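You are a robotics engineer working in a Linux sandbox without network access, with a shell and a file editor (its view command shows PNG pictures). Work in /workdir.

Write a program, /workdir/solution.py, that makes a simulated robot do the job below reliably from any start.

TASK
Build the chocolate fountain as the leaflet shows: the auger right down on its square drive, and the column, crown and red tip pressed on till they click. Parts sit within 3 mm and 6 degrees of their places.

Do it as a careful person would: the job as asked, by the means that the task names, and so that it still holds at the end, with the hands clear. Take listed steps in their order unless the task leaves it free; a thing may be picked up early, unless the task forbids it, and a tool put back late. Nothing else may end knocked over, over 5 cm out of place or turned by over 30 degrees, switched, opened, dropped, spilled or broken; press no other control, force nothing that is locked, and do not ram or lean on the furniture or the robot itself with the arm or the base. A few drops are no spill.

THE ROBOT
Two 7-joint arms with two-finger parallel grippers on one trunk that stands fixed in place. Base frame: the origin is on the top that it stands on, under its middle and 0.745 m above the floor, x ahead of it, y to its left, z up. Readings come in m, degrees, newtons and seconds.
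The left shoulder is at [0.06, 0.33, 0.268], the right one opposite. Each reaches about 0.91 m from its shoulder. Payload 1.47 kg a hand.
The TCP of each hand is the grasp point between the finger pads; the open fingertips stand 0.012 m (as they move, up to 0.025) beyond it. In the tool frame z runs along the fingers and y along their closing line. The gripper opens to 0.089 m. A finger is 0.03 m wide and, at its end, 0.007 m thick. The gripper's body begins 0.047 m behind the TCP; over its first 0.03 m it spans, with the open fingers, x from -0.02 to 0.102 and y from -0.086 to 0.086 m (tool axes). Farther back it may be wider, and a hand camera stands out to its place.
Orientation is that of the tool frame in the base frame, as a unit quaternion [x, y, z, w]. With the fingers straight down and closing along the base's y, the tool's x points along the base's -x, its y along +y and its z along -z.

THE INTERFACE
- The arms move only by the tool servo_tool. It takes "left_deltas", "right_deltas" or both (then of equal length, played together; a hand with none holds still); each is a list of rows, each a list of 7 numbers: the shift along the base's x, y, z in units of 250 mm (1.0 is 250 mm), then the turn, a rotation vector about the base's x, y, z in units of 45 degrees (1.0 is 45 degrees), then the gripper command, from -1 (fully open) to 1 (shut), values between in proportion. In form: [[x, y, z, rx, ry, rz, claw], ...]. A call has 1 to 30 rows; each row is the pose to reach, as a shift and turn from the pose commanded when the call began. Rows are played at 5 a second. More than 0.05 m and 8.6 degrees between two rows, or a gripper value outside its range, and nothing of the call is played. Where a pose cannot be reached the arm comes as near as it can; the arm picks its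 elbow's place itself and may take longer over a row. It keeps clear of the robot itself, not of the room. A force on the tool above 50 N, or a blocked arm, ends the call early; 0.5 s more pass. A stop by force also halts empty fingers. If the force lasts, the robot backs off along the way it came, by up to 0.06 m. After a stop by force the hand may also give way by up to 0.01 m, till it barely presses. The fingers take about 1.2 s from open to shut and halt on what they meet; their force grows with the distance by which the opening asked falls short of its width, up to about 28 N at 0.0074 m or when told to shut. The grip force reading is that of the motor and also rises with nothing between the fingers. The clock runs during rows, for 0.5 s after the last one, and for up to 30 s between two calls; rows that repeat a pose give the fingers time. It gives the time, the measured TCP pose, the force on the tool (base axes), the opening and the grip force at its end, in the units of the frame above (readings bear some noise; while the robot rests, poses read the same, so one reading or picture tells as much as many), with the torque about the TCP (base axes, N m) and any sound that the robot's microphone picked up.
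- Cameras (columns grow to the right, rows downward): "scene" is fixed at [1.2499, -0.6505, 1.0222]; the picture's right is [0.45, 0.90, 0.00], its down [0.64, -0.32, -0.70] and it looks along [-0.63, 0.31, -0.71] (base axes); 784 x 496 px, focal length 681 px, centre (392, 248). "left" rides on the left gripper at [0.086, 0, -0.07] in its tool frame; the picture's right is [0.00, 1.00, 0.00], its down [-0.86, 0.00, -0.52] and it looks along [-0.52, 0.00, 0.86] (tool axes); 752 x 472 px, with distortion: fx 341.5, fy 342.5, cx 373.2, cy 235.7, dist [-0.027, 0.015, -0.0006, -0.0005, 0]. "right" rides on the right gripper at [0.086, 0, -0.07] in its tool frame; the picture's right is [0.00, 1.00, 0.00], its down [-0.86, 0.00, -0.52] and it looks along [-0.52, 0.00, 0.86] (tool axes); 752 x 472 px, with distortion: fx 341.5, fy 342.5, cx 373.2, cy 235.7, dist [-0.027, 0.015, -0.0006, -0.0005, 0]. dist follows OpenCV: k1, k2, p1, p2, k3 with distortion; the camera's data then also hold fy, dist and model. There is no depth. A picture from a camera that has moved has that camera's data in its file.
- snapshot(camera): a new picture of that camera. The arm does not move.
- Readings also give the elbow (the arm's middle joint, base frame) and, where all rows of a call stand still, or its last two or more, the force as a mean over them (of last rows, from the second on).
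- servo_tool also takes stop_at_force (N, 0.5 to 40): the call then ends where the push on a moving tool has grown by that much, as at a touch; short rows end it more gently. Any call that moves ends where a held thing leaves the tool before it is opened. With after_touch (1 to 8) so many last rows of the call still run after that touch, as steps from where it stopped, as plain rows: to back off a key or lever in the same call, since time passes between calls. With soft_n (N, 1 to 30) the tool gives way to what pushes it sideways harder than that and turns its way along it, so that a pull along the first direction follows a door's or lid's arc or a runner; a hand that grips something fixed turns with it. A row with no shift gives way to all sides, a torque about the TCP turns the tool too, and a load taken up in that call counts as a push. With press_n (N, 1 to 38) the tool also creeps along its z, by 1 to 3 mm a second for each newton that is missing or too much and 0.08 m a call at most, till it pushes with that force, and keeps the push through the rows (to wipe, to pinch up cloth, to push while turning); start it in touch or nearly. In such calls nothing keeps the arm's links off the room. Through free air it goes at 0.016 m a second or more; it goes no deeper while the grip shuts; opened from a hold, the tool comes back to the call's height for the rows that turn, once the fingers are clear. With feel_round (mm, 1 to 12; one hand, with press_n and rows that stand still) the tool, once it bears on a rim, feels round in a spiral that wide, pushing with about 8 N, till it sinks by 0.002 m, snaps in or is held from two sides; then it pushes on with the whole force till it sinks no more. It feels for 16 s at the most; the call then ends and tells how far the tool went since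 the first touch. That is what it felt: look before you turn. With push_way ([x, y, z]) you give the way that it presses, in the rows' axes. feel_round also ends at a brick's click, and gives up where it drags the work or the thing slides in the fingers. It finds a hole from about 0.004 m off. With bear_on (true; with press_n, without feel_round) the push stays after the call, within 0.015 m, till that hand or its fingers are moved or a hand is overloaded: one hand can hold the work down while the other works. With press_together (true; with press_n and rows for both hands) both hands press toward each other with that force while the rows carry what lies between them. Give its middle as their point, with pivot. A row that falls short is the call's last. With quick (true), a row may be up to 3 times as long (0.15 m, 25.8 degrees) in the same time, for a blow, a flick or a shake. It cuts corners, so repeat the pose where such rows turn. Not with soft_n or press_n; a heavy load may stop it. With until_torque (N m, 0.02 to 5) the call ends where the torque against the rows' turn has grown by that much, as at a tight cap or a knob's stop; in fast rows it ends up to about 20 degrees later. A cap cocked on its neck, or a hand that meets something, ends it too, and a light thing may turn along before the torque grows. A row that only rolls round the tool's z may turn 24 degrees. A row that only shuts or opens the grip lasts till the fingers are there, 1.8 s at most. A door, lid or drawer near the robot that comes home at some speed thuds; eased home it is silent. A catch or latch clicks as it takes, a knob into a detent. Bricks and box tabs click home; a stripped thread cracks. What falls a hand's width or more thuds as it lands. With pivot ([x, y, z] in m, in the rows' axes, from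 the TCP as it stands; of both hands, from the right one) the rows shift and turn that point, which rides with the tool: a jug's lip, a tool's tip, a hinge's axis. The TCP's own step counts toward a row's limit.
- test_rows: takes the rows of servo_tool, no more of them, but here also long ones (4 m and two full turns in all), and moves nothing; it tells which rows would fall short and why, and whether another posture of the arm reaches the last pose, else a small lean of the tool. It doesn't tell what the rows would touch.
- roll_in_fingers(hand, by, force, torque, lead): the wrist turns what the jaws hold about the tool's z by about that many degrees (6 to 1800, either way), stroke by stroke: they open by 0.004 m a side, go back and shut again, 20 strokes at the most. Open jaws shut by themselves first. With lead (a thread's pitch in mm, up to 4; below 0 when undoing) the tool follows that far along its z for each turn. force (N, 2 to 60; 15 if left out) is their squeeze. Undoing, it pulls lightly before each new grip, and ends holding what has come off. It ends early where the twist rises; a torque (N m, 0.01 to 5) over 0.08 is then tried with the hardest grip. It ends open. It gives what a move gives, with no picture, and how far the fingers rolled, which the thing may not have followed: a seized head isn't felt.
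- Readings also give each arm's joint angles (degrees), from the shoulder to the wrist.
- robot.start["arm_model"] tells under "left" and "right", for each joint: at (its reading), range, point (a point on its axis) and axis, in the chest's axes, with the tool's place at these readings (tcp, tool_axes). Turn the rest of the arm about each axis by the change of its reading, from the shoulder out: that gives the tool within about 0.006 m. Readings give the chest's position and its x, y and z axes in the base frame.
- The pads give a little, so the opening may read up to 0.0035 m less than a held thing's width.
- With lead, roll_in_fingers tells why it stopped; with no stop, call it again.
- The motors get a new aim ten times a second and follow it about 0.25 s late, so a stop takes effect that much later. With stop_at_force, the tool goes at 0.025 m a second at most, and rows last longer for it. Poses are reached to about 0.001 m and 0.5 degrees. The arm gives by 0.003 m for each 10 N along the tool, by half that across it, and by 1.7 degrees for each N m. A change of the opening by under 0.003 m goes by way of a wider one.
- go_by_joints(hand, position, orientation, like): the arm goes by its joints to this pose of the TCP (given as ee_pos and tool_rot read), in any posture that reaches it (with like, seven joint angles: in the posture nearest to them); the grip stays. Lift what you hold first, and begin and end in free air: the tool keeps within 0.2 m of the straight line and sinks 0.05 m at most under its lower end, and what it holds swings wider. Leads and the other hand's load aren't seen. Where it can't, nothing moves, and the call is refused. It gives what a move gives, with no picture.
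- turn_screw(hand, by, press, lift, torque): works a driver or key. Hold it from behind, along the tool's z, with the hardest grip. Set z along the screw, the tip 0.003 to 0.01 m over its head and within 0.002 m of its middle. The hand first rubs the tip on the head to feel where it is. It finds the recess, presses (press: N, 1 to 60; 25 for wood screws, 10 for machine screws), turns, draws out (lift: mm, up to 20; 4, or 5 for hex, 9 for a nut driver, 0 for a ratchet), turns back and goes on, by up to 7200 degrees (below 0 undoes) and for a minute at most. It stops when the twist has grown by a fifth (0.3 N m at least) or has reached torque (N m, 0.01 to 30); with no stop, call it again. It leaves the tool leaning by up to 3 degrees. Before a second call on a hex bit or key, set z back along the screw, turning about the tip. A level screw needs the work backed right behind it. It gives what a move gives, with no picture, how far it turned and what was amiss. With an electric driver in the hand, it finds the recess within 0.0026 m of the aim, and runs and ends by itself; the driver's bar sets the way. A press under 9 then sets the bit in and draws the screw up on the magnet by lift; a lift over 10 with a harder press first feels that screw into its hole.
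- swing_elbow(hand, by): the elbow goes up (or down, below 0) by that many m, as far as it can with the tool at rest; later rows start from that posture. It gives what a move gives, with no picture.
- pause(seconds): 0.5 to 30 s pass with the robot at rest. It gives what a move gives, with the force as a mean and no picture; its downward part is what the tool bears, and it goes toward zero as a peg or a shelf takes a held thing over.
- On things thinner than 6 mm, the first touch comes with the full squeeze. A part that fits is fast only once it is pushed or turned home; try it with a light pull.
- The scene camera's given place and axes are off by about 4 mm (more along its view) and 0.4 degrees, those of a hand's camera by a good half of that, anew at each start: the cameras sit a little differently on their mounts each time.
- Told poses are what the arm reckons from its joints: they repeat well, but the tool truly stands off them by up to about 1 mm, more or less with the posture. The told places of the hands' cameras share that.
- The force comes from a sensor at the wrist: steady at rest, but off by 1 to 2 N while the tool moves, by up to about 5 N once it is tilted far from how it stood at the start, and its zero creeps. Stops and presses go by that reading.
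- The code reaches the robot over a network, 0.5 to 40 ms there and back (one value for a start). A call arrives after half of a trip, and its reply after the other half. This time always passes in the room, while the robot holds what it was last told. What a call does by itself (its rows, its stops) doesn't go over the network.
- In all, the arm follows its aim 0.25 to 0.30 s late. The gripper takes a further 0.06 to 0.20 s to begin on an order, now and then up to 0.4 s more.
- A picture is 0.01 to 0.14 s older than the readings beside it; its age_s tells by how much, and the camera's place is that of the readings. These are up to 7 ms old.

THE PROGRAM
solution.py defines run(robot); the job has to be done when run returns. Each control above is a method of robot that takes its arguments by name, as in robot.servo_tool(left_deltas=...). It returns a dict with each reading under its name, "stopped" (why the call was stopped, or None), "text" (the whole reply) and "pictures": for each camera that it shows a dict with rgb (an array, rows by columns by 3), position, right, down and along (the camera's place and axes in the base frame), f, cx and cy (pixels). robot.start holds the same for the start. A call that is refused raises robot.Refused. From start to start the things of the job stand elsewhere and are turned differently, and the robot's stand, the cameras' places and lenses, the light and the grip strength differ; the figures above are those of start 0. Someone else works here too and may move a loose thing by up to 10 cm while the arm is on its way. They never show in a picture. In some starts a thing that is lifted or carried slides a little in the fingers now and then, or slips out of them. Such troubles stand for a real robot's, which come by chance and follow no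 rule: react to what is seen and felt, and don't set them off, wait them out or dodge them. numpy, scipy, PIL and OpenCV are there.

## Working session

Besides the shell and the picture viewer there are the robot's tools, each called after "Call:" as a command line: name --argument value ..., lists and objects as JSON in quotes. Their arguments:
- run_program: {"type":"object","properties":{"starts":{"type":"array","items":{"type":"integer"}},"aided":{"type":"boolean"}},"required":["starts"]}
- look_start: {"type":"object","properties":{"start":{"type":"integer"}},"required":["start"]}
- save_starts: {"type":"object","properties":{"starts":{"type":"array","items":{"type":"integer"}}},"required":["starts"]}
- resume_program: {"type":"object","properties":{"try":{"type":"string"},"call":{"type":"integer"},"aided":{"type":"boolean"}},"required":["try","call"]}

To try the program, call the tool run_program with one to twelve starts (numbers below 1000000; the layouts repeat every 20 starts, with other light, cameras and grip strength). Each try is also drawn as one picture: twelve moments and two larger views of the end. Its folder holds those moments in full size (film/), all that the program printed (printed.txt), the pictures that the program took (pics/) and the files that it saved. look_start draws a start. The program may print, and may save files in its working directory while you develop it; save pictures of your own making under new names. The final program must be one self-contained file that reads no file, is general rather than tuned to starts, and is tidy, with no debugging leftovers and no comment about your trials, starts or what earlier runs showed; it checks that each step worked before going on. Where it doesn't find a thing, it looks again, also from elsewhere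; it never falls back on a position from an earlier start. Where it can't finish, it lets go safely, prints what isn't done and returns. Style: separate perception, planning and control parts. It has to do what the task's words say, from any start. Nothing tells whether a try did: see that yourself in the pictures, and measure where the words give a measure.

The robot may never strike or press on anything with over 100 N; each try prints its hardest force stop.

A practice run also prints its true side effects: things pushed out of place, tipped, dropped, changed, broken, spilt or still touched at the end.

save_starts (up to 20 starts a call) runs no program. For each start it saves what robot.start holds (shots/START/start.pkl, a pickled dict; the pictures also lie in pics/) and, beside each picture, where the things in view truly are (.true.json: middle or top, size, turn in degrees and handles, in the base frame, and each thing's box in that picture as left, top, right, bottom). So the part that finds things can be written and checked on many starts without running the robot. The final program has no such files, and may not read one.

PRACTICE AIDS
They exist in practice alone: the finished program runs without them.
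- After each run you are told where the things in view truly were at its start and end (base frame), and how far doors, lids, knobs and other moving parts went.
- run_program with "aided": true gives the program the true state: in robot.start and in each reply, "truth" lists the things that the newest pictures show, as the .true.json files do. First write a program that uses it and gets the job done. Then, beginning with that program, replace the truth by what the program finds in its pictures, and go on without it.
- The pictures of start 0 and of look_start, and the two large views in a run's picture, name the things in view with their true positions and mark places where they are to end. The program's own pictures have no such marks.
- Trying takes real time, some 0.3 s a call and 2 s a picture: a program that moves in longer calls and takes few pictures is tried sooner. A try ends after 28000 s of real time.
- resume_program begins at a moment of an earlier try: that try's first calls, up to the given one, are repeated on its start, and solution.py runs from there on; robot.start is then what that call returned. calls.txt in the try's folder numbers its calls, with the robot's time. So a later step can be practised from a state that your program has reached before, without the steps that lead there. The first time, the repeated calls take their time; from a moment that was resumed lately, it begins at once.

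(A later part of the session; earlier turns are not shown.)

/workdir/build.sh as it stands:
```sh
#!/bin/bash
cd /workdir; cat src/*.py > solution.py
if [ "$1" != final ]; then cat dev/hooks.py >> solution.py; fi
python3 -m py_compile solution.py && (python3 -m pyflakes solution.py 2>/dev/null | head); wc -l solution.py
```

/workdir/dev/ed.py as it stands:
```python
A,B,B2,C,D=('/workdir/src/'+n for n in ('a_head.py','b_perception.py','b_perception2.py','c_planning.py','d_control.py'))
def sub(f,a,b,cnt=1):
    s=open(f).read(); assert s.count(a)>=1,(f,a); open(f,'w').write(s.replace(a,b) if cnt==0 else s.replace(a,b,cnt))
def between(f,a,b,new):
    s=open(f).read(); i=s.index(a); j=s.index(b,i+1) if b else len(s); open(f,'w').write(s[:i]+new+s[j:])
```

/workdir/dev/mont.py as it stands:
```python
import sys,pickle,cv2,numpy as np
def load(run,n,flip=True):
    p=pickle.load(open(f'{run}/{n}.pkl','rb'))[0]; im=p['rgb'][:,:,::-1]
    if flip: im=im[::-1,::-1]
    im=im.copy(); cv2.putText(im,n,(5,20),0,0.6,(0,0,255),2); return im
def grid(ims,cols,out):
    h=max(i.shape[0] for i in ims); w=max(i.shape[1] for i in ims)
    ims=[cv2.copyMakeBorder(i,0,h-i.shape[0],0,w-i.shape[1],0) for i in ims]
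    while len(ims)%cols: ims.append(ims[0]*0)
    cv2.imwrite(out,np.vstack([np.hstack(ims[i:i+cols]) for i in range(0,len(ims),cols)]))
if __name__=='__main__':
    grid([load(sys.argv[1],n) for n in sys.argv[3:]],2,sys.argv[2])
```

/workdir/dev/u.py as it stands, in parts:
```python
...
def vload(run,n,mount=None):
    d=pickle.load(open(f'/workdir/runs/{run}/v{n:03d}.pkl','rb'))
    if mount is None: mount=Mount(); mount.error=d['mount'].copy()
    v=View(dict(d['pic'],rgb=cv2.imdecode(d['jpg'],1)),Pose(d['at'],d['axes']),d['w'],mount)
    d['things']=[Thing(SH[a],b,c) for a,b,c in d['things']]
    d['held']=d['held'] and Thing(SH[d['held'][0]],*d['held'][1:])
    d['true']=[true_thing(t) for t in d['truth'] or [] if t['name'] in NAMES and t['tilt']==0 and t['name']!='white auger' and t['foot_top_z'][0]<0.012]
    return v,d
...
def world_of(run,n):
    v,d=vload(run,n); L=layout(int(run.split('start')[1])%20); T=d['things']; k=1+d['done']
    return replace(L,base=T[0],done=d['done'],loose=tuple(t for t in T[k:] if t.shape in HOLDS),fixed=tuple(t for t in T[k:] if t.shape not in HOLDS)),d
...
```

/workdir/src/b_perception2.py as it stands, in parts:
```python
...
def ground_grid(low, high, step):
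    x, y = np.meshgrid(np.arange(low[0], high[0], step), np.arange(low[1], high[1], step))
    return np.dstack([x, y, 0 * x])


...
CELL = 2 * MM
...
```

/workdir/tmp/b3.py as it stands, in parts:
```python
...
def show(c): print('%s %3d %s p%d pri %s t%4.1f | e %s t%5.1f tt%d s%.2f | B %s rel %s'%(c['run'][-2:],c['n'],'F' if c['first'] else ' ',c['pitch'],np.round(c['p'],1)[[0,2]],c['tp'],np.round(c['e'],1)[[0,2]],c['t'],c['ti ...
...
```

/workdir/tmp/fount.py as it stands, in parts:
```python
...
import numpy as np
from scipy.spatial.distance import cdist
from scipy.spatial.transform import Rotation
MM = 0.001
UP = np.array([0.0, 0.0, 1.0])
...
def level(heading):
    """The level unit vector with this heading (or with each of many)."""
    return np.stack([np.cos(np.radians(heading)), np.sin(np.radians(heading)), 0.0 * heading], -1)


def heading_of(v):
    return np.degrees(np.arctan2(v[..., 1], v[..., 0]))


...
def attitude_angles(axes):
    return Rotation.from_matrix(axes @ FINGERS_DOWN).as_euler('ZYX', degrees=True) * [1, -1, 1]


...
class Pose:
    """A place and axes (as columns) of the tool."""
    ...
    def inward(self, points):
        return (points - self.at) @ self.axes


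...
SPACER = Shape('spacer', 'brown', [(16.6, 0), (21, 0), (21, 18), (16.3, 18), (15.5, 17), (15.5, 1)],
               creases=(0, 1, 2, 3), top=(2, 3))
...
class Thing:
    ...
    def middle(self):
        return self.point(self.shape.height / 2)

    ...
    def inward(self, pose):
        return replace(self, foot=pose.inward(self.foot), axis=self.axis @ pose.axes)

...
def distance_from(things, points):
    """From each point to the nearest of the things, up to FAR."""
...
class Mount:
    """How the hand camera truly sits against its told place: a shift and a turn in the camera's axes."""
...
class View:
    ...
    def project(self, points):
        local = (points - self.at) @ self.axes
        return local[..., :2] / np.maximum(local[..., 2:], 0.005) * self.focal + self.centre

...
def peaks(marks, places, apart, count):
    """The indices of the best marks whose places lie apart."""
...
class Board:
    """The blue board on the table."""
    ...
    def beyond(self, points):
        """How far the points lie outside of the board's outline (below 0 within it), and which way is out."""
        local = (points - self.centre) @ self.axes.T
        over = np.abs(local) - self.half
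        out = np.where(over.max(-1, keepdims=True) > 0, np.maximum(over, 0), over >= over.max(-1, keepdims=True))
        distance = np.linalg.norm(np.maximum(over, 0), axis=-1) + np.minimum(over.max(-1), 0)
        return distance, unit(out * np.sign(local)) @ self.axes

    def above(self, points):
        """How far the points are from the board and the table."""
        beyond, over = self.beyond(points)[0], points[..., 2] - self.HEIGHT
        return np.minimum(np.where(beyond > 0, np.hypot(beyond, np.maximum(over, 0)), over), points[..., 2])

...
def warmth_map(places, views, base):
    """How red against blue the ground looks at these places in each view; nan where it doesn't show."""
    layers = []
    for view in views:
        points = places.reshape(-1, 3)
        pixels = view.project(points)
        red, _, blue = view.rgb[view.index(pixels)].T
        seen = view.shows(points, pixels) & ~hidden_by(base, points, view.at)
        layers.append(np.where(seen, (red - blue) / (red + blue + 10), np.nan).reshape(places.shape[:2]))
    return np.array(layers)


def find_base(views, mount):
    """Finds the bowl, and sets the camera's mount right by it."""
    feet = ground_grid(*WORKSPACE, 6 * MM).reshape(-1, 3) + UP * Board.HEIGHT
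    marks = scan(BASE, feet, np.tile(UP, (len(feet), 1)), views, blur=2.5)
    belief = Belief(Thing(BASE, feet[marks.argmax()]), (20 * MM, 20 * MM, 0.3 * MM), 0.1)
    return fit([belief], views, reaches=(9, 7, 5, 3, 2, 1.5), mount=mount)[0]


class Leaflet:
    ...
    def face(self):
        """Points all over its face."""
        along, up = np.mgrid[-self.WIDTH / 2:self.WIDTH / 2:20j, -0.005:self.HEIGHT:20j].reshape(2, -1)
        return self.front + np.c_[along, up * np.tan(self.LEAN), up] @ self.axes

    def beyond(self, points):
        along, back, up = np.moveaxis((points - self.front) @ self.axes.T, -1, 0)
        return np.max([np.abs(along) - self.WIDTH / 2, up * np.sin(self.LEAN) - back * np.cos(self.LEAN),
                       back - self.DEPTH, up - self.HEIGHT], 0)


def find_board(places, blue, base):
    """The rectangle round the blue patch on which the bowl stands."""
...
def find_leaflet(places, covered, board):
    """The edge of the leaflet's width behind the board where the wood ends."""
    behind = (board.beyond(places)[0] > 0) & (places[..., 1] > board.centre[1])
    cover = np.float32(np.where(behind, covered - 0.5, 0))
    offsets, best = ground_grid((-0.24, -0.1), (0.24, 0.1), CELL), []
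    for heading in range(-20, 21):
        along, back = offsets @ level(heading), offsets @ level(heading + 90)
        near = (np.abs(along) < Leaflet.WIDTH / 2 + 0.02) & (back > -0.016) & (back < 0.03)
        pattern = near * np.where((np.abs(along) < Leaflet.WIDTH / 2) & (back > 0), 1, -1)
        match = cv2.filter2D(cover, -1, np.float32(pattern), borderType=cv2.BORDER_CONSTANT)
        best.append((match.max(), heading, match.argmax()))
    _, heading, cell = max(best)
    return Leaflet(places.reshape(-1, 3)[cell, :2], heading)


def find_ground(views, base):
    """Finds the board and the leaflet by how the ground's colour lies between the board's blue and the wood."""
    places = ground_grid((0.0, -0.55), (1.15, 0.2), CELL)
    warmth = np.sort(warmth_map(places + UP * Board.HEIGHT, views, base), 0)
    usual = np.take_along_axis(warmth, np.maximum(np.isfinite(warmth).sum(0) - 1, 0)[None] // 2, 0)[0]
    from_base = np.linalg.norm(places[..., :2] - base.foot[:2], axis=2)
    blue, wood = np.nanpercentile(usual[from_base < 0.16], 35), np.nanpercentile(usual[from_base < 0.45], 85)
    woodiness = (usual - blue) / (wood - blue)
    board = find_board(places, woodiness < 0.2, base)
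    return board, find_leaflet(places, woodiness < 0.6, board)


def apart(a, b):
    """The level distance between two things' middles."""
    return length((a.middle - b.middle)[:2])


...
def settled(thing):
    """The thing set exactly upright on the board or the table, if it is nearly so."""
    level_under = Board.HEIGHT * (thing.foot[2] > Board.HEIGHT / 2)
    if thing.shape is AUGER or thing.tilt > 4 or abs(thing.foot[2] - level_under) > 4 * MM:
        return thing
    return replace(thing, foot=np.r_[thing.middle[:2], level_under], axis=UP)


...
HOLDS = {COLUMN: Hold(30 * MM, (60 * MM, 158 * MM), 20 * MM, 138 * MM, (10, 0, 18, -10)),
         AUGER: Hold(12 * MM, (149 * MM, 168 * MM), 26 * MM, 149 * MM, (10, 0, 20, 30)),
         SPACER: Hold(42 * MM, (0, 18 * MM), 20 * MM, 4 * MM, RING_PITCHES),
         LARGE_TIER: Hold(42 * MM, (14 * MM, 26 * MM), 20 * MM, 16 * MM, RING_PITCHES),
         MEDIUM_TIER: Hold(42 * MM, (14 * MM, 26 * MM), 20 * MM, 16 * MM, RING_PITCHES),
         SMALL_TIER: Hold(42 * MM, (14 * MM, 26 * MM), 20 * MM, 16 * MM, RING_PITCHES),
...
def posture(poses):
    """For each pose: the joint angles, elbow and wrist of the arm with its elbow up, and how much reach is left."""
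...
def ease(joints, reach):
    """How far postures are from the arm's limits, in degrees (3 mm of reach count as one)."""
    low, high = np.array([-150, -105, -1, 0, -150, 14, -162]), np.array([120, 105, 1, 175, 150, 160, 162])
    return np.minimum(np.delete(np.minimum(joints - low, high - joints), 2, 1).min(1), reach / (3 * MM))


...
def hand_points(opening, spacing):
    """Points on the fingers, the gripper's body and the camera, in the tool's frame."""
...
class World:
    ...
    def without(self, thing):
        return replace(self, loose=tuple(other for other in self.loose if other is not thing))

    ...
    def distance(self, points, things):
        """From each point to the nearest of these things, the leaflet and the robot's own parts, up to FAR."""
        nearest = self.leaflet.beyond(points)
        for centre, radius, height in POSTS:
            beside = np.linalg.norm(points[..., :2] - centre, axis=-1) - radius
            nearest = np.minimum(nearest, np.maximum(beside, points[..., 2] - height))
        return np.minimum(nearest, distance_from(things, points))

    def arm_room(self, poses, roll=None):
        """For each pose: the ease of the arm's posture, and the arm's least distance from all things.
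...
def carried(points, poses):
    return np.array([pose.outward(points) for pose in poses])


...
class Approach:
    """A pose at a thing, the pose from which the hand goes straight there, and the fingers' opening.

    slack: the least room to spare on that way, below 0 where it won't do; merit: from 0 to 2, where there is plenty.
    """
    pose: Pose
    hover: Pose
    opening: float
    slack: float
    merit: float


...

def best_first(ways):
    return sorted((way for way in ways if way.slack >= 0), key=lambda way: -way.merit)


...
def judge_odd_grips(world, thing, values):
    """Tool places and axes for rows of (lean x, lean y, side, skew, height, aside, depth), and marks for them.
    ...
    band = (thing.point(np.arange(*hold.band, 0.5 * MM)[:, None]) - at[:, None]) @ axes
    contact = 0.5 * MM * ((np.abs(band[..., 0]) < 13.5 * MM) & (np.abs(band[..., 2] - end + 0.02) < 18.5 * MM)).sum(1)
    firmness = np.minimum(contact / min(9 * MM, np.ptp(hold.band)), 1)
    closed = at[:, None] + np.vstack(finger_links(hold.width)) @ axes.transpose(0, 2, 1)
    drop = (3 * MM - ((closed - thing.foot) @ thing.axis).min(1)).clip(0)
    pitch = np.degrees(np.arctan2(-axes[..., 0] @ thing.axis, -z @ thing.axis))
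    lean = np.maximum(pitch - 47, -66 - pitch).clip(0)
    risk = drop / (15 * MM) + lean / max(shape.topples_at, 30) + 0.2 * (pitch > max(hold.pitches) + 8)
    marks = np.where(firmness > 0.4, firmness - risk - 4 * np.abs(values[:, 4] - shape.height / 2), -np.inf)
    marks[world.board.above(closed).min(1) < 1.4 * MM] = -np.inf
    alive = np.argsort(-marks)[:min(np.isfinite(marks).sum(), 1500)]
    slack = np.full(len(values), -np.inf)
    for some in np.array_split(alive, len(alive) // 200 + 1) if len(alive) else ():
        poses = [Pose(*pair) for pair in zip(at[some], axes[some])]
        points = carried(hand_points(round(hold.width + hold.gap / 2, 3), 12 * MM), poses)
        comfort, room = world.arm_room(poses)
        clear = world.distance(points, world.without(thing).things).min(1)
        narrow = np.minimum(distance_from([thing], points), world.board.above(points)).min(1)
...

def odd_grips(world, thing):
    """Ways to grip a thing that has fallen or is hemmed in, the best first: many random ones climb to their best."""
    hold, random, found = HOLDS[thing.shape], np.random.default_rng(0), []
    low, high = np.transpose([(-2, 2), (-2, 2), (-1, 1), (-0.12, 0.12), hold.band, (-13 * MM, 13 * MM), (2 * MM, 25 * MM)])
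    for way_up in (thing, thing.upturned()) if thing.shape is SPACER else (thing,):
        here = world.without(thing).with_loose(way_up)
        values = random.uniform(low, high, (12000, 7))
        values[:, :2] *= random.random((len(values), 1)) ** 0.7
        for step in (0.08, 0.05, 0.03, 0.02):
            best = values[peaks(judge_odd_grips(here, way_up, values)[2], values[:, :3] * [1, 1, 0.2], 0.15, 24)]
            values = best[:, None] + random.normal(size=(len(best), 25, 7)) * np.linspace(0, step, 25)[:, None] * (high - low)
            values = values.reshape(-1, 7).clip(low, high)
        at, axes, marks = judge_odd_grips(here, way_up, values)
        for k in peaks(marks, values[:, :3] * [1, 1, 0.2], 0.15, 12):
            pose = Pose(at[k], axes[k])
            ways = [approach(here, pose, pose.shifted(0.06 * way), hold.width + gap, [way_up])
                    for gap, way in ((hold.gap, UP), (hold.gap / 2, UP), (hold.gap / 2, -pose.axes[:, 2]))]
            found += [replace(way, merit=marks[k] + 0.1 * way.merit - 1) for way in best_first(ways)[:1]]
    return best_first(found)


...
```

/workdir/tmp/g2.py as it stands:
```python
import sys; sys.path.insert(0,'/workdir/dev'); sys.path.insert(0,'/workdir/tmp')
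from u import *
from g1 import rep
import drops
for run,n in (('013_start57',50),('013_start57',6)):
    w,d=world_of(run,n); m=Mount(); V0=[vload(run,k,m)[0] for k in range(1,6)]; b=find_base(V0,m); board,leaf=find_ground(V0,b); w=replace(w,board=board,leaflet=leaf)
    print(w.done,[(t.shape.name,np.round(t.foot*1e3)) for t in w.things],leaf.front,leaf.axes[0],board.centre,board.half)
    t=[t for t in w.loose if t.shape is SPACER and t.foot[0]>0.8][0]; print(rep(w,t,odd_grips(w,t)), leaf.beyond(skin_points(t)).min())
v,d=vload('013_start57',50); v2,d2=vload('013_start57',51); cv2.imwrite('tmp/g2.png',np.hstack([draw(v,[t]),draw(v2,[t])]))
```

View /workdir/tmp/g2.png

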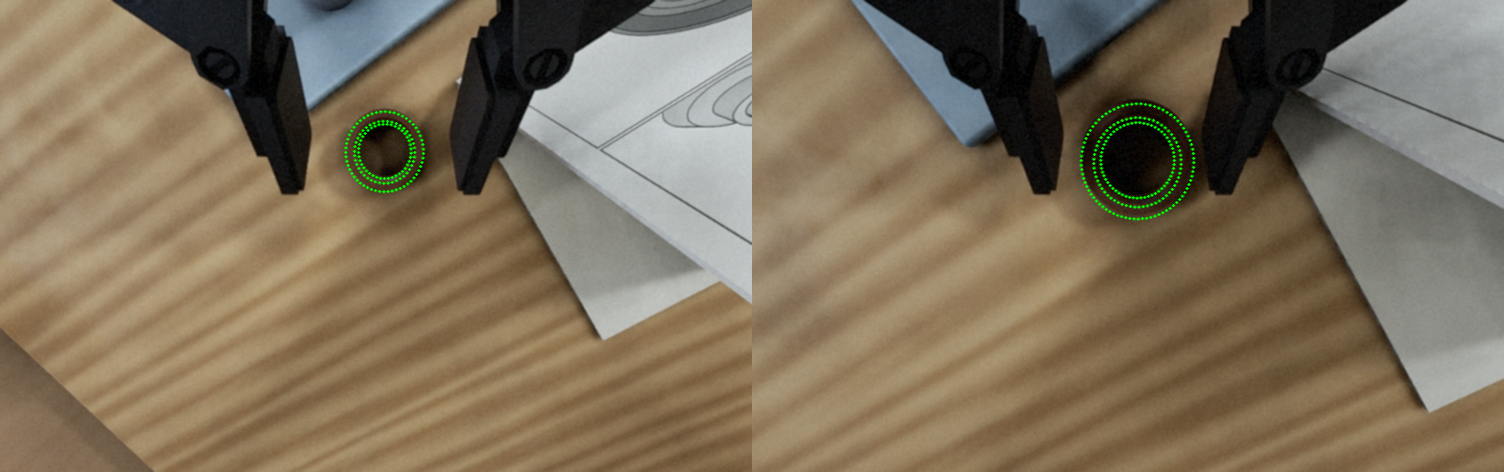

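```bash
cd /workdir && cat > tmp/e5.py <<'E'
import sys; sys.path.insert(0,'/workdir/dev')
from ed import *
between(C,"    marks[world.board.above(closed)","def odd_grips(",'''    poses = [Pose(*pair) for pair in zip(at, axes)]
    joints, _, _, reach = posture(poses)
    slack = np.minimum(ease(joints, reach) * 2 * MM, 2 * (world.board.above(closed).min(1) - 1.4 * MM))
    likely = np.argsort(-marks - slack.clip(max=0) / (5 * MM))[:1000]
    marks[np.isin(np.arange(len(marks)), likely, invert=True)] = -np.inf
    for some in np.array_split(likely, 5):
        points = carried(hand_points(round(hold.width + hold.gap / 2, 3), 12 * MM), [poses[k] for k in some])
        clear = world.distance(points, world.without(thing).things).min(1)
        narrow = np.minimum(distance_from([thing], points), world.board.above(points)).min(1)
        room = world.arm_room([poses[k] for k in some])[1]
        slack[some] = np.min([slack[some], room - 8 * MM, clear - 3.5 * MM, 2 * (narrow - 1.4 * MM)], 0)
    return at, axes, marks + np.minimum((slack - 0.5 * MM) / MM, 0.1 * slack.clip(max=5 * MM) / MM)


''')
sub(C,"for step in (0.08, 0.05, 0.03, 0.02):","for step in (0.1, 0.07, 0.05, 0.03, 0.02, 0.02):")
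E
python3 tmp/e5.py && ./build.sh; export OMP_NUM_THREADS=1
cat >> tmp/g2.py <<'E'
w,d=world_of('013_start57',50); w=replace(w,board=board,leaflet=leaf); t=[t for t in w.loose if t.shape is SPACER][0]
hold=HOLDS[SPACER]; random=np.random.default_rng(0)
low, high = np.transpose([(-2, 2), (-2, 2), (-1, 1), (-0.12, 0.12), hold.band, (-13 * MM, 13 * MM), (2 * MM, 25 * MM)])
values = random.uniform(low, high, (12000, 7)); values[:, :2] *= random.random((len(values), 1)) ** 0.7
for step in (0.1, 0.07, 0.05, 0.03, 0.02, 0.02,0.02,0.01,0.01):
    at,axes,marks=judge_odd_grips(w,t,values); k=marks.argmax(); p=Pose(at[k],axes[k])
    pts=carried(hand_points(0.052,0.009),[p]); c,r=w.arm_room([p])
    print('%.2f'%marks[k],values[k]*[1,1,1,1,1e3,1e3,1e3],attitude_angles(p.axes),c,r*1e3,'leaf %.1f things %.1f thing %.1f ground %.1f'%(w.leaflet.beyond(pts).min()*1e3,distance_from(w.without(t).things,pts).min()*1e3,distance_from([t],pts).min()*1e3,w.board.above(pts).min()*1e3),np.round(posture([p])[0][0]),posture([p])[3])
    best = values[peaks(marks, values[:, :3] * [1, 1, 0.2], 0.15, 24)]
    values = best[:, None] + random.normal(size=(len(best), 25, 7)) * np.linspace(0, step, 25)[:, None] * (high - low)
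    values = values.reshape(-1, 7).clip(low, high)
E
python3 tmp/g2.py | grep -v base
```

```text
2011 solution.py
NONE 0.032801287386461236
NONE 0.033134810948446086
-4.30 [ 0.56  0.76 -0.72  0.02 16.31  5.26  3.65] [52.1  43.4   0.91] [-1.77] [14.47] leaf -1.2 things 4.6 thing 5.0 ground 4.5 [ 19.  84.   0.  28.  40.  37. 120.] [-0.01]
-3.96 [  0.71   1.01   0.68  -0.05  14.27 -11.05   3.59] [-120.87  -50.88    3.23] [-0.31] [14.56] leaf -0.7 things 0.5 thing 5.0 ground 8.6 [ 19.  80.   0.  37.  59.  32. -83.] [-0.]
-3.08 [ 0.63  0.93  0.82 -0.04 14.33 -9.84  2.  ] [-120.95  -48.23    2.41] [-1.06] [13.07] leaf 0.3 things 0.5 thing 5.0 ground 9.1 [ 18.  82.   0.  33.  52.  35. -76.] [-0.]
-2.79 [  0.65   0.95   0.82  -0.04  14.32 -10.21   2.13] [-121.38  -49.02    2.41] [-0.7] [14.47] leaf -0.2 things 1.0 thing 5.0 ground 9.3 [ 18.  81.   0.  35.  54.  34. -78.] [-0.]
-2.78 [  0.66   0.95   0.83  -0.04  14.31 -10.27   2.15] [-121.42  -49.04    2.47] [-0.66] [14.77] leaf -0.3 things 1.0 thing 5.0 ground 9.3 [ 18.  80.   0.  36.  55.  34. -78.] [-0.]
-2.76 [  0.66   0.95   0.83  -0.04  14.28 -10.26   2.15] [-121.43  -48.98    2.46] [-0.68] [14.77] leaf -0.3 things 1.0 thing 5.0 ground 9.3 [ 18.  81.   0.  35.  54.  34. -78.] [-0.]
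-2.65 [  0.65   0.93   0.83  -0.04  14.31 -10.28   2.11] [-121.56  -48.61    2.37] [-0.79] [14.77] leaf -0.3 things 1.0 thing 5.0 ground 9.4 [ 18.  81.   0.  35.  53.  34. -77.] [-0.]
-2.65 [  0.65   0.93   0.83  -0.04  14.31 -10.28   2.11] [-121.56  -48.61    2.37] [-0.79] [14.77] leaf -0.3 things 1.0 thing 5.0 ground 9.4 [ 18.  81.   0.  35.  53.  34. -77.] [-0.]
-2.62 [  0.65   0.93   0.83  -0.04  14.32 -10.29   2.14] [-121.57  -48.55    2.36] [-0.81] [14.77] leaf -0.3 things 1.0 thing 5.0 ground 9.4 [ 18.  81.   0.  35.  53.  34. -77.] [-0.]
```

```bash
cd /workdir && cat > tmp/e6.py <<'E'
import sys; sys.path.insert(0,'/workdir/dev')
from ed import *
sub(C,"marks + np.minimum((slack - 0.5 * MM) / MM, 0.1 * slack.clip(max=5 * MM) / MM)","marks + np.interp(slack / MM, [-100, -2, 0.5, 5], [-100, -0.6, 0, 0.5])")
sub(C,"firmness > 0.4,","firmness > 0.2,")
sub(C,'''def best_first(ways):
    return sorted((way for way in ways if way.slack >= 0), key=lambda way: -way.merit)''','''def best_first(ways, least_slack=0.0):
    return sorted((way for way in ways if way.slack >= least_slack), key=lambda way: -way.merit)''')
sub(C,"""            found += [replace(way, merit=marks[k] + 0.1 * way.merit - 1) for way in best_first(ways)[:1]]
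    return best_first(found)""","""            way = max(ways, key=lambda way: min(way.slack, 3 * MM))
            found.append(replace(way, merit=marks[k] + 0.1 * way.merit - 1))
    return best_first(found, least_slack=-2.7 * MM)""")
sub(C,"slack: the least room to spare on that way, below 0 where it won't do;","slack: the least room on that way beyond the usual margins;")
E
python3 tmp/e6.py && ./build.sh; export OMP_NUM_THREADS=1; python3 tmp/g2.py | grep -v base; python3 tmp/g1.py hem;  python3 tmp/g1.py lie | cut -c1-110
```

```text
2012 solution.py
NONE 0.032801287386461236
NONE 0.033134810948446086
-2.44 [ 0.56  0.76 -0.72  0.02 16.31  5.26  3.65] [52.1  43.4   0.91] [-1.77] [14.47] leaf -1.2 things 4.6 thing 5.0 ground 4.5 [ 19.  84.   0.  28.  40.  37. 120.] [-0.01]
-2.09 [  0.71   1.01   0.68  -0.05  14.27 -11.05   3.59] [-120.87  -50.88    3.23] [-0.31] [14.56] leaf -0.7 things 0.5 thing 5.0 ground 8.6 [ 19.  80.   0.  37.  59.  32. -83.] [-0.]
-1.19 [ 0.63  0.93  0.82 -0.04 14.33 -9.84  2.  ] [-120.95  -48.23    2.41] [-1.06] [13.07] leaf 0.3 things 0.5 thing 5.0 ground 9.1 [ 18.  82.   0.  33.  52.  35. -76.] [-0.]
-0.90 [  0.65   0.95   0.82  -0.04  14.32 -10.21   2.13] [-121.38  -49.02    2.41] [-0.7] [14.47] leaf -0.2 things 1.0 thing 5.0 ground 9.3 [ 18.  81.   0.  35.  54.  34. -78.] [-0.]
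-0.89 [  0.66   0.95   0.83  -0.04  14.31 -10.27   2.15] [-121.42  -49.04    2.47] [-0.66] [14.77] leaf -0.3 things 1.0 thing 5.0 ground 9.3 [ 18.  80.   0.  36.  55.  34. -78.] [-0.]
-0.87 [  0.66   0.95   0.83  -0.04  14.28 -10.26   2.15] [-121.43  -48.98    2.46] [-0.68] [14.77] leaf -0.3 things 1.0 thing 5.0 ground 9.3 [ 18.  81.   0.  35.  54.  34. -78.] [-0.]
-0.76 [  0.65   0.93   0.83  -0.04  14.31 -10.28   2.11] [-121.56  -48.61    2.37] [-0.79] [14.77] leaf -0.3 things 1.0 thing 5.0 ground 9.4 [ 18.  81.   0.  35.  53.  34. -77.] [-0.]
-0.76 [  0.65   0.93   0.83  -0.04  14.31 -10.28   2.11] [-121.56  -48.61    2.37] [-0.79] [14.77] leaf -0.3 things 1.0 thing 5.0 ground 9.4 [ 18.  81.   0.  35.  53.  34. -77.] [-0.]
-0.73 [  0.65   0.93   0.83  -0.04  14.32 -10.29   2.14] [-121.57  -48.55    2.36] [-0.81] [14.77] leaf -0.3 things 1.0 thing 5.0 ground 9.4 [ 18.  81.   0.  35.  53.  34. -77.] [-0.]
15 spacer [823. -99.  10.] t0: n23 merit -0.07 slack 0.0 lean 64 pitch -64  letgo lean 0 drop 0 5s
17 spacer [845.   1.  -0.] t0: NONE 5s
spacer tilt 90 [ 375. -324.   31.] gap 48: n23 merit 0.67 slack 14.8 lean 28 pitch -66  letgo lean 0 drop 0 5s
spacer tilt 90 [ 815. -295.   31.] gap 68: n24 merit 0.14 slack 7.0 lean 24 pitch 69  letgo lean 18 drop 6 5s
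spacer tilt 90 [ 489. -107.   31.] gap 84: n24 merit 0.41 slack 5.3 lean 9 pitch -82  letgo lean 12 drop 4 5s
spacer tilt 90 [ 408. -111.   31.] gap 58: n24 merit 0.70 slack 16.9 lean 27 pitch -63  letgo lean 0 drop 0 5s
spacer tilt 90 [496. -62.  31.] gap 95: n24 merit 0.70 slack 11.7 lean 32 pitch -59  letgo lean 0 drop 0 5s
spacer tilt 90 [ 744. -191.   31.] gap 38: n24 merit 0.64 slack 3.7 lean 25 pitch -65  letgo lean 0 drop 0 5s
red tip tilt 90 [ 375. -324.   19.] gap 49: n12 merit 0.18 slack 7.6 lean 5 pitch -85  letgo lean 16 drop 2 3s
red tip tilt 90 [ 815. -295.   19.] gap 100: n5 merit -1.88 slack 0.0 lean 14 pitch 81  letgo lean 34 drop 8 3
red tip tilt 90 [ 489. -107.   19.] gap 94: n12 merit 0.15 slack 7.4 lean 6 pitch -84  letgo lean 16 drop 2 3s
red tip tilt 90 [ 408. -111.   19.] gap 100: n12 merit 0.26 slack 7.2 lean 7 pitch -83  letgo lean 14 drop 2 3
red tip tilt 90 [496. -62.  19.] gap 100: n12 merit 0.26 slack 7.6 lean 6 pitch -84  letgo lean 14 drop 2 3s
red tip tilt 90 [ 744. -191.   19.] gap 86: n11 merit -1.18 slack 1.6 lean 44 pitch -47  letgo lean 28 drop 4 
column tilt 90 [ 583. -153.   25.] gap 8: n12 merit 0.47 slack 5.2 lean 28 pitch -63  letgo lean 0 drop 0 3s
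column tilt 90 [ 815. -295.   25.] gap 40: n6 merit 0.57 slack 0.9 lean 31 pitch -60  letgo lean 0 drop 0 3s
column tilt 90 [ 368. -258.   25.] gap 12: n12 merit 0.65 slack 7.3 lean 43 pitch -47  letgo lean 0 drop 0 2s
column tilt 90 [ 337. -214.   25.] gap 11: n6 merit 0.44 slack 4.1 lean 27 pitch -67  letgo lean 0 drop 0 2s
column tilt 90 [496. -62.  25.] gap 8: n12 merit 0.70 slack 6.8 lean 26 pitch -65  letgo lean 0 drop 0 3s
column tilt 90 [ 370. -179.   25.] gap 6: n12 merit 0.67 slack 5.6 lean 30 pitch -62  letgo lean 0 drop 0 2s
auger tilt 90 [ 672. -183.   22.] gap 4: n11 merit -0.41 slack -2.0 lean 25 pitch -68  letgo lean 0 drop 0 2s
auger tilt 90 [ 815. -295.   22.] gap 48: n12 merit -0.88 slack 1.2 lean 22 pitch -91  letgo lean 0 drop 0 2s
auger tilt 90 [ 368. -258.   22.] gap 13: n12 merit 0.34 slack 3.6 lean 32 pitch -58  letgo lean 0 drop 0 2s
auger tilt 90 [ 337. -214.   22.] gap 8: n11 merit -0.51 slack 5.1 lean 17 pitch -91  letgo lean 0 drop 0 2s
auger tilt 90 [496. -62.  22.] gap 10: n12 merit 0.15 slack 5.1 lean 43 pitch 47  letgo lean 0 drop 0 2s
auger tilt 90 [ 363. -321.   22.] gap 11: n10 merit 0.12 slack 1.2 lean 51 pitch -40  letgo lean 0 drop 0 2s
crown tilt 180 [ 375. -324.   19.] gap 34: n11 merit -8.30 slack -2.0 lean 51 pitch 129  letgo lean 82 drop 18
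crown tilt 180 [ 815. -295.   19.] gap 100: n12 merit -6.22 slack 1.6 lean 68 pitch 112  letgo lean 66 drop 14
red tip tilt 180 [ 375. -324.   20.] gap 53: n12 merit -5.63 slack 4.5 lean 67 pitch 113  letgo lean 152 drop 
red tip tilt 180 [ 815. -295.   20.] gap 100: n12 merit -4.78 slack 5.2 lean 70 pitch 110  letgo lean 176 drop
```

```bash
cd /workdir && cat >> tmp/g2.py <<'E'
L=w.leaflet; b=L.beyond(pts[0]); k=np.argsort(b)[:6]; print(np.round(p.inward(pts[0][k])*1e3), np.round((pts[0][k]-L.front)@L.axes.T*1e3))
b=distance_from(w.without(t).things,pts[0]); k=np.argsort(b)[:3]; print(np.round(p.inward(pts[0][k])*1e3),np.round(pts[0][k]*1e3))
print([x for x in d['truth'] if 'leaf' in x['name']],L.front*1e3)
ims=[]
for n in (50,51,1,2):
    v,d=vload('013_start57',n); im=(255*(v.rgb[...,::-1]/255)**0.8).astype(np.uint8).copy(); F=L.face(); F=F[(F-v.at)@v.axes[:,2]>0.02]
    for q in v.project(F).clip(-99,9999): cv2.circle(im,(int(q[0]),int(q[1])),2,(0,0,255),-1)
    ims.append(im[::-1,::-1])
cv2.imwrite('tmp/g2.png',np.vstack([np.hstack(ims[:2]),np.hstack(ims[2:])]))
E
export OMP_NUM_THREADS=1; python3 tmp/g2.py | grep -v base | tail -22
```

```text
-0.89 [  0.66   0.95   0.83  -0.04  14.31 -10.27   2.15] [-121.42  -49.04    2.47] [-0.66] [14.77] leaf -0.3 things 1.0 thing 5.0 ground 9.3 [ 18.  80.   0.  36.  55.  34. -78.] [-0.]
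-0.87 [  0.66   0.95   0.83  -0.04  14.28 -10.26   2.15] [-121.43  -48.98    2.46] [-0.68] [14.77] leaf -0.3 things 1.0 thing 5.0 ground 9.3 [ 18.  81.   0.  35.  54.  34. -78.] [-0.]
-0.76 [  0.65   0.93   0.83  -0.04  14.31 -10.28   2.11] [-121.56  -48.61    2.37] [-0.79] [14.77] leaf -0.3 things 1.0 thing 5.0 ground 9.4 [ 18.  81.   0.  35.  53.  34. -77.] [-0.]
-0.76 [  0.65   0.93   0.83  -0.04  14.31 -10.28   2.11] [-121.56  -48.61    2.37] [-0.79] [14.77] leaf -0.3 things 1.0 thing 5.0 ground 9.4 [ 18.  81.   0.  35.  53.  34. -77.] [-0.]
-0.73 [  0.65   0.93   0.83  -0.04  14.32 -10.29   2.14] [-121.57  -48.55    2.36] [-0.81] [14.77] leaf -0.3 things 1.0 thing 5.0 ground 9.4 [ 18.  81.   0.  35.  53.  34. -77.] [-0.]
[[-11. -45. -18.]
 [  4. -49. -24.]
 [ 11. -49. -24.]
 [ 18. -53. -30.]
 [-18. -45. -18.]
 [ -4. -49. -24.]] [[209.  19.  39.]
 [208.  26.  53.]
 [211.  30.  59.]
 [208.  32.  68.]
 [207.  15.  33.]
 [206.  22.  48.]]
[[-48.  18. -80.]
 [-26.  17. -64.]
 [-23.  25. -55.]] [[805. -92.  54.]
 [818. -69.  59.]
 [830. -67.  56.]]
[{'name': 'chocolate fountain leaflet', 'centre': [0.583, 0.09, 0.133], 'size': [0.42, 0.193, 0.265], 'yaw': 0.0, 'tilt': 0, 'foot_top_z': [0.0, 0.265]}] [582. -14.   0.]
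```

View /workdir/tmp/g2.png

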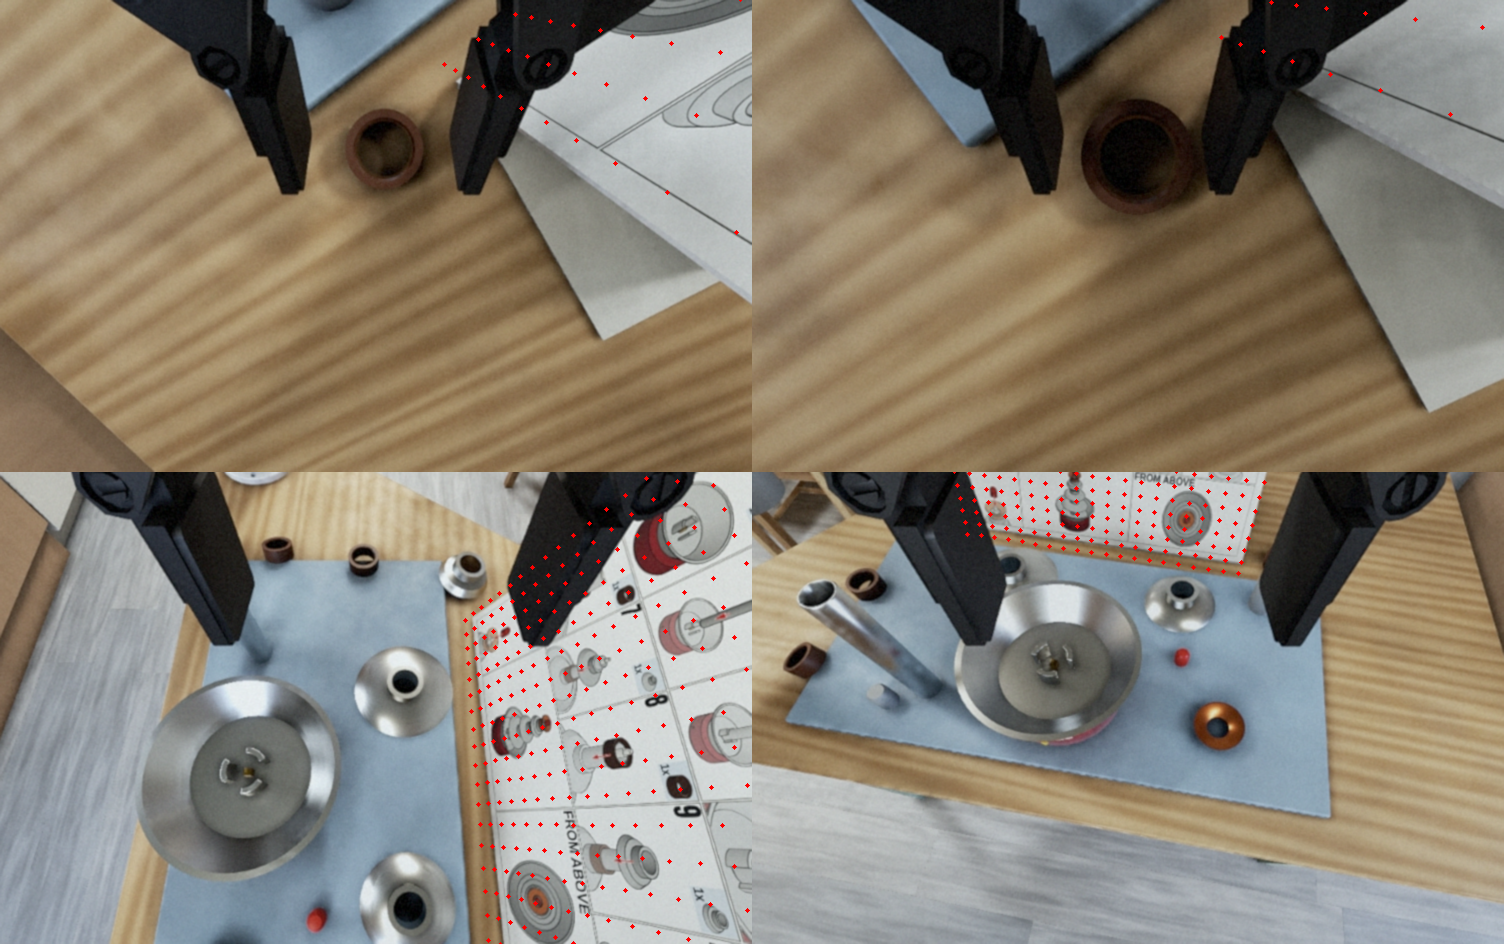

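```bash
cd /workdir && python3 - <<'E'
import sys; sys.path.insert(0,'/workdir/dev')
from ed import *
between(B2,"    warmth = np.sort(warmth_map(","def apart(",'''    on_board, on_table = (warmth_map(places + UP * height, views, base) for height in (Board.HEIGHT, 0))
    from_base = np.linalg.norm(places[..., :2] - base.foot[:2], axis=2)
    blue, wood = np.nanpercentile(on_board[from_base < 0.16], 35), np.nanpercentile(on_board[from_base < 0.45], 85)
    board = find_board(places, on_board < blue + 0.2 * (wood - blue), base)
    return board, find_leaflet(places, on_table < blue + 0.6 * (wood - blue), board)


''')
sub(B2,'"""How red against blue the ground looks at these places in each view; nan where it doesn\'t show."""','"""How red against blue the ground looks at these places, as a median of the views; nan where it doesn\'t show."""')
sub(B2,"    return np.array(layers)\n","    middle = np.maximum(np.isfinite(layers).sum(0) - 1, 0) // 2\n    return np.take_along_axis(np.sort(layers, 0), middle[None], 0)[0]\n")
sub(B2,"for heading in range(-20, 21):","for heading in np.arange(-20, 20.1, 0.5):")
E
cat > tmp/lf.py <<'E'
import sys; sys.path.insert(0,'/workdir/dev')
from u import *
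from multiprocessing import Pool
import os
def one(run):
    m=Mount(); VD=[vload(run,n,m) for n in range(1,6)]; views=[v for v,d in VD]
    lf=[t for v,d in VD for t in d['truth'] if 'leaflet' in t['name']][0]
    base=settled(find_base(views,m)); board,leaf=find_ground(views,base)
    f=np.array(lf['centre'])-0.0965*level(lf['yaw']+90)
    return run,(leaf.front-f)[:2]*1e3,heading_of(leaf.axes[0])-lf['yaw'],lf['yaw'],lf['size']
runs=sorted(os.path.basename(r) for r in glob.glob('/workdir/runs/01[1-9]_start*') if '012' not in r)
with Pool(2) as p:
    for r in p.map(one,runs): print(*r)
E
export OMP_NUM_THREADS=1; python3 tmp/lf.py
```

```text
011_start40 [-5.68  3.49] 0.0 1.0 [0.42, 0.193, 0.265]
011_start43 [-4.63  1.44] 0.0 -2.0 [0.42, 0.193, 0.265]
011_start47 [-1.73  3.26] -0.9999999999999996 4.0 [0.42, 0.193, 0.265]
011_start48 [-5.37  1.44] 0.0 2.0 [0.42, 0.193, 0.265]
013_start1000 [-3.68 -0.51] 0.0 1.0 [0.42, 0.193, 0.265]
013_start1001 [2.32 4.49] 0.5000000000000002 1.0 [0.42, 0.193, 0.265]
013_start1002 [-0.68  2.49] 0.5000000000000002 1.0 [0.42, 0.193, 0.265]
013_start1003 [-0.63  1.44] 0.0 -2.0 [0.42, 0.193, 0.265]
013_start42 [-0.68  4.49] 0.5000000000000002 1.0 [0.42, 0.193, 0.265]
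013_start45 [ 3.  -0.5] 0.5 0.0 [0.42, 0.193, 0.265]
013_start46 [-2.68  2.49] 0.0 1.0 [0.42, 0.193, 0.265]
013_start49 [29.41  0.13] 0.5 -5.0 [0.42, 0.193, 0.265]
013_start51 [3.71 2.03] 0.5 -13.0 [0.42, 0.193, 0.265]
013_start53 [5.29 4.03] 0.0 13.0 [0.42, 0.193, 0.265]
013_start55 [-3.37  4.44] -0.4999999999999998 2.0 [0.42, 0.193, 0.265]
013_start57 [-1.   2.5] -0.5 0.0 [0.42, 0.193, 0.265]
```

```bash
cd /workdir && sed -i 's/for height in (Board.HEIGHT, 0))/for height in (Board.HEIGHT, 2 * MM))/' src/b_perception2.py && cat > tmp/lf2.py <<'E'
import sys; sys.path.insert(0,'/workdir/dev')
from u import *
m=Mount(); VD=[vload('013_start49',n,m) for n in range(1,6)]; views=[v for v,d in VD]
base=settled(find_base(views,m)); board,leaf=find_ground(views,base); print(leaf.front,[t for v,d in VD for t in d['truth'] if 'leaflet' in t['name']][0])
places = ground_grid((0.0, -0.55), (1.15, 0.2), CELL); W=warmth_map(places+UP*0.002,views,base)
im=cv2.cvtColor(np.uint8(np.nan_to_num(W*300+110,nan=0).clip(0,255)),cv2.COLOR_GRAY2BGR); im=cv2.resize(im,None,fx=2,fy=2)
for s in (-1,1): q=((leaf.front+s*0.21*leaf.axes[0])[:2]-[0,-0.55])*1000; cv2.circle(im,tuple(np.int32(q).tolist()),3,(0,0,255),-1)
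cv2.imwrite('tmp/g2.png',im[::-1])
E
export OMP_NUM_THREADS=1; python3 tmp/lf2.py
```

```text
[0.73 0.02 0.  ] {'name': 'chocolate fountain leaflet', 'centre': [0.705, 0.12, 0.133], 'size': [0.42, 0.193, 0.265], 'yaw': -5.0, 'tilt': 0, 'foot_top_z': [0.0, 0.265]}
```

View /workdir/tmp/g2.png

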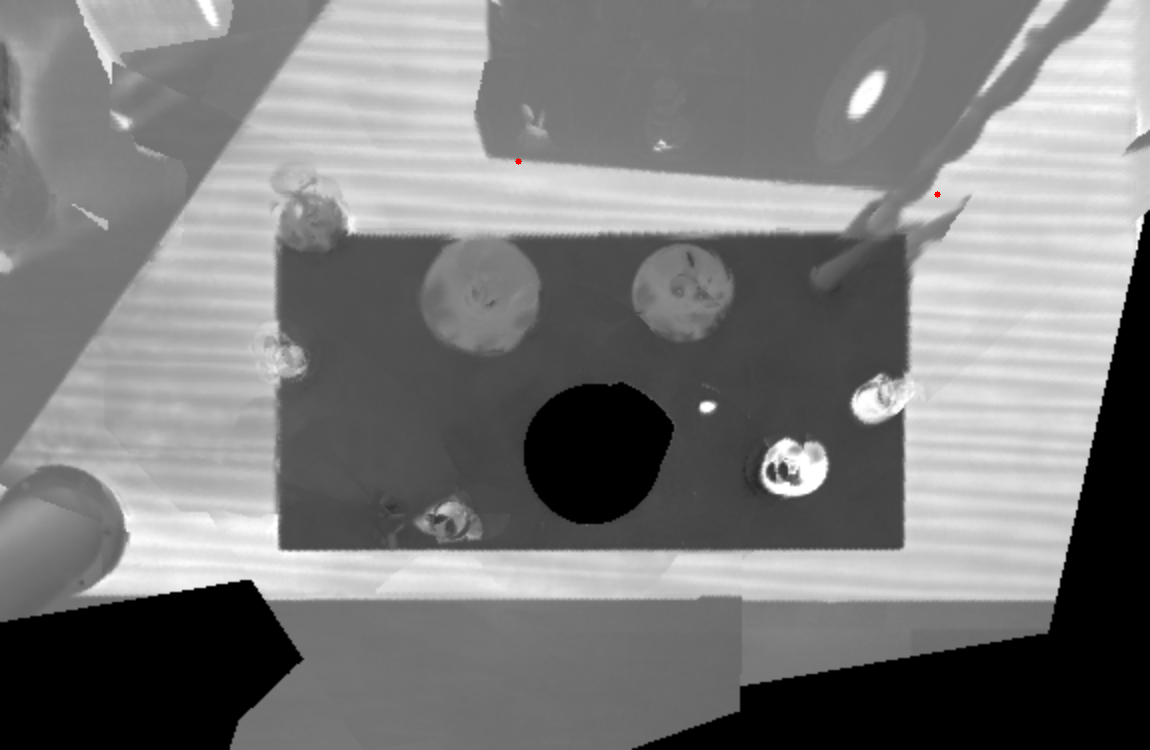

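```bash
cd /workdir && python3 - <<'E'
import sys; sys.path.insert(0,'/workdir/dev')
from ed import *
sub(B2,"at these places, as a median of the views; nan","at these places in each view; nan")
sub(B2,"    middle = np.maximum(np.isfinite(layers).sum(0) - 1, 0) // 2\n    return np.take_along_axis(np.sort(layers, 0), middle[None], 0)[0]\n","    return np.array(layers)\n")
sub(B2,"    on_board, on_table = (warmth_map(places + UP * height, views, base) for height in (Board.HEIGHT, 2 * MM))\n","""    warmth = np.sort(warmth_map(places + UP * Board.HEIGHT, views, base), 0)
    on_board = np.take_along_axis(warmth, np.maximum(np.isfinite(warmth).sum(0) - 1, 0)[None] // 2, 0)[0]
    on_table = np.fmax.reduce(warmth_map(places + UP * 2 * MM, views, base))
""")
E
export OMP_NUM_THREADS=1; python3 tmp/lf.py
```

```text
011_start40 [0.32 5.49] 0.0 1.0 [0.42, 0.193, 0.265]
011_start43 [1.37 1.44] 0.4999999999999998 -2.0 [0.42, 0.193, 0.265]
011_start47 [2.27 3.26] -0.49999999999999956 4.0 [0.42, 0.193, 0.265]
011_start48 [0.63 1.44] 0.5 2.0 [0.42, 0.193, 0.265]
013_start1000 [ 0.32 -0.51] 0.0 1.0 [0.42, 0.193, 0.265]
013_start1001 [56.32  6.49] 0.5000000000000002 1.0 [0.42, 0.193, 0.265]
013_start1002 [3.32 2.49] 0.5000000000000002 1.0 [0.42, 0.193, 0.265]
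013_start1003 [3.37 1.44] 0.4999999999999998 -2.0 [0.42, 0.193, 0.265]
013_start42 [1.32 2.49] 0.5000000000000002 1.0 [0.42, 0.193, 0.265]
013_start45 [ 5.  -0.5] 0.5 0.0 [0.42, 0.193, 0.265]
013_start46 [1.32 2.49] 0.0 1.0 [0.42, 0.193, 0.265]
013_start49 [7.41 0.13] 0.0 -5.0 [0.42, 0.193, 0.265]
013_start51 [5.71 2.03] 0.0 -13.0 [0.42, 0.193, 0.265]
013_start53 [1.29 2.03] 0.0 13.0 [0.42, 0.193, 0.265]
013_start55 [0.63 4.44] 0.0 2.0 [0.42, 0.193, 0.265]
013_start57 [3.  2.5] 0.0 0.0 [0.42, 0.193, 0.265]
```

```bash
cd /workdir && sed -i "s/013_start49/013_start1001/; s/W=warmth_map(places+UP\*0.002,views,base)/W=np.fmax.reduce(warmth_map(places+UP*0.002,views,base))/" tmp/lf2.py; export OMP_NUM_THREADS=1; python3 tmp/lf2.py
```

```text
[0.75 0.01 0.  ] {'name': 'chocolate fountain leaflet', 'centre': [0.692, 0.104, 0.133], 'size': [0.42, 0.193, 0.265], 'yaw': 1.0, 'tilt': 0, 'foot_top_z': [0.0, 0.265]}
```

View /workdir/tmp/g2.png

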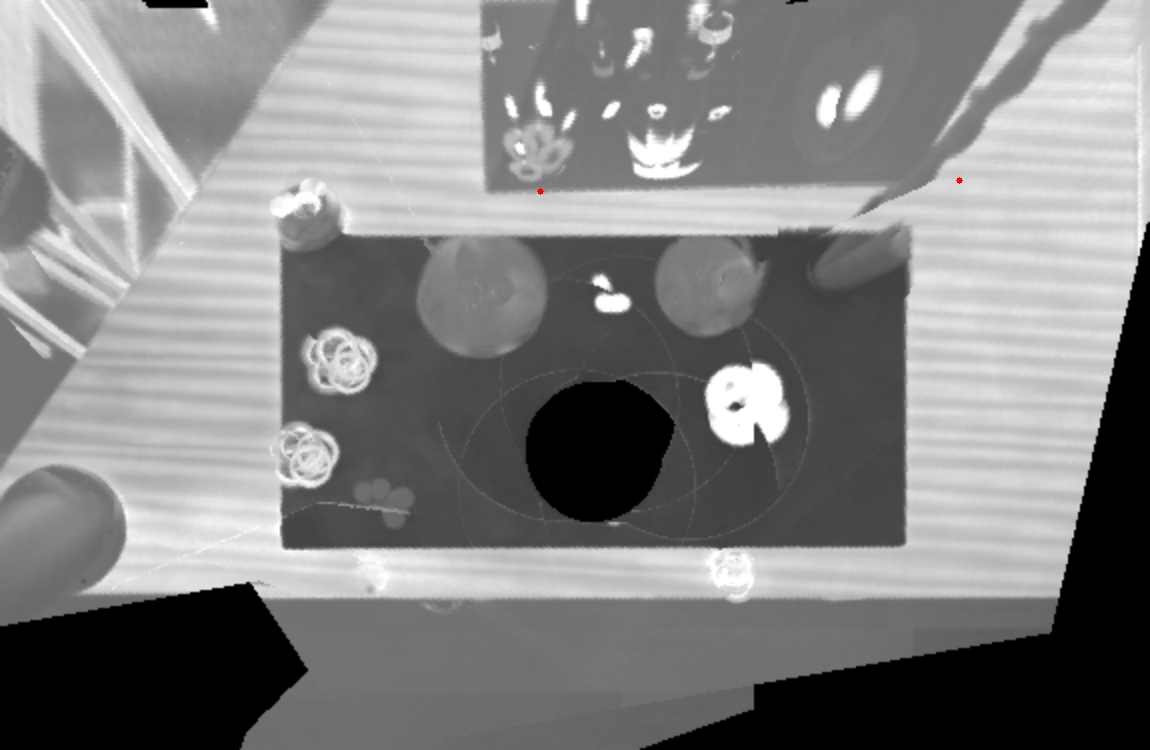

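```bash
cd /workdir && python3 - <<'E'
import sys; sys.path.insert(0,'/workdir/dev')
from ed import *
sub(B2,"offsets, best = ground_grid((-0.24, -0.1), (0.24, 0.1), CELL), []","offsets, best = ground_grid((-0.28, -0.12), (0.28, 0.12), CELL), []")
sub(B2,"Leaflet.WIDTH / 2 + 0.02)","Leaflet.WIDTH / 2 + 0.06)")
sub(B2,"np.where(behind, covered - 0.5, 0)","np.where(behind, binary_fill_holes(covered & behind) - 0.5, 0)")
sub(A,"from scipy.spatial.distance","from scipy.ndimage import binary_fill_holes\nfrom scipy.spatial.distance")
sub(B2,"warmth_map(places + UP * 2 * MM, views, base))","warmth_map(places + UP * 4 * MM, views, base))")
E
export OMP_NUM_THREADS=1; python3 tmp/lf.py; python3 tmp/g2.py | head -4 | grep -v base
```

```text
011_start40 [0.32 5.49] 0.0 1.0 [0.42, 0.193, 0.265]
011_start43 [ 1.37 -0.56] 0.0 -2.0 [0.42, 0.193, 0.265]
011_start47 [0.27 1.26] -0.49999999999999956 4.0 [0.42, 0.193, 0.265]
011_start48 [0.63 1.44] 0.0 2.0 [0.42, 0.193, 0.265]
013_start1000 [ 2.32 -0.51] 0.0 1.0 [0.42, 0.193, 0.265]
013_start1001 [16.32  2.49] 0.0 1.0 [0.42, 0.193, 0.265]
013_start1002 [3.32 0.49] 0.5000000000000002 1.0 [0.42, 0.193, 0.265]
013_start1003 [ 1.37 -0.56] 0.4999999999999998 -2.0 [0.42, 0.193, 0.265]
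013_start42 [-0.68  2.49] 0.0 1.0 [0.42, 0.193, 0.265]
013_start45 [ 5.  -0.5] 0.5 0.0 [0.42, 0.193, 0.265]
013_start46 [-0.68  0.49] 0.0 1.0 [0.42, 0.193, 0.265]
013_start49 [-0.59  0.13] 0.0 -5.0 [0.42, 0.193, 0.265]
013_start51 [5.71 0.03] 0.0 -13.0 [0.42, 0.193, 0.265]
013_start53 [7.29 2.03] 0.0 13.0 [0.42, 0.193, 0.265]
013_start55 [0.63 2.44] 0.0 2.0 [0.42, 0.193, 0.265]
013_start57 [1.  0.5] -0.5 0.0 [0.42, 0.193, 0.265]
n5 merit -0.42 slack -2.4 lean 48 pitch -48  letgo lean 0 drop 0 0.031032708824901806
NONE 0.03136357662071959
```

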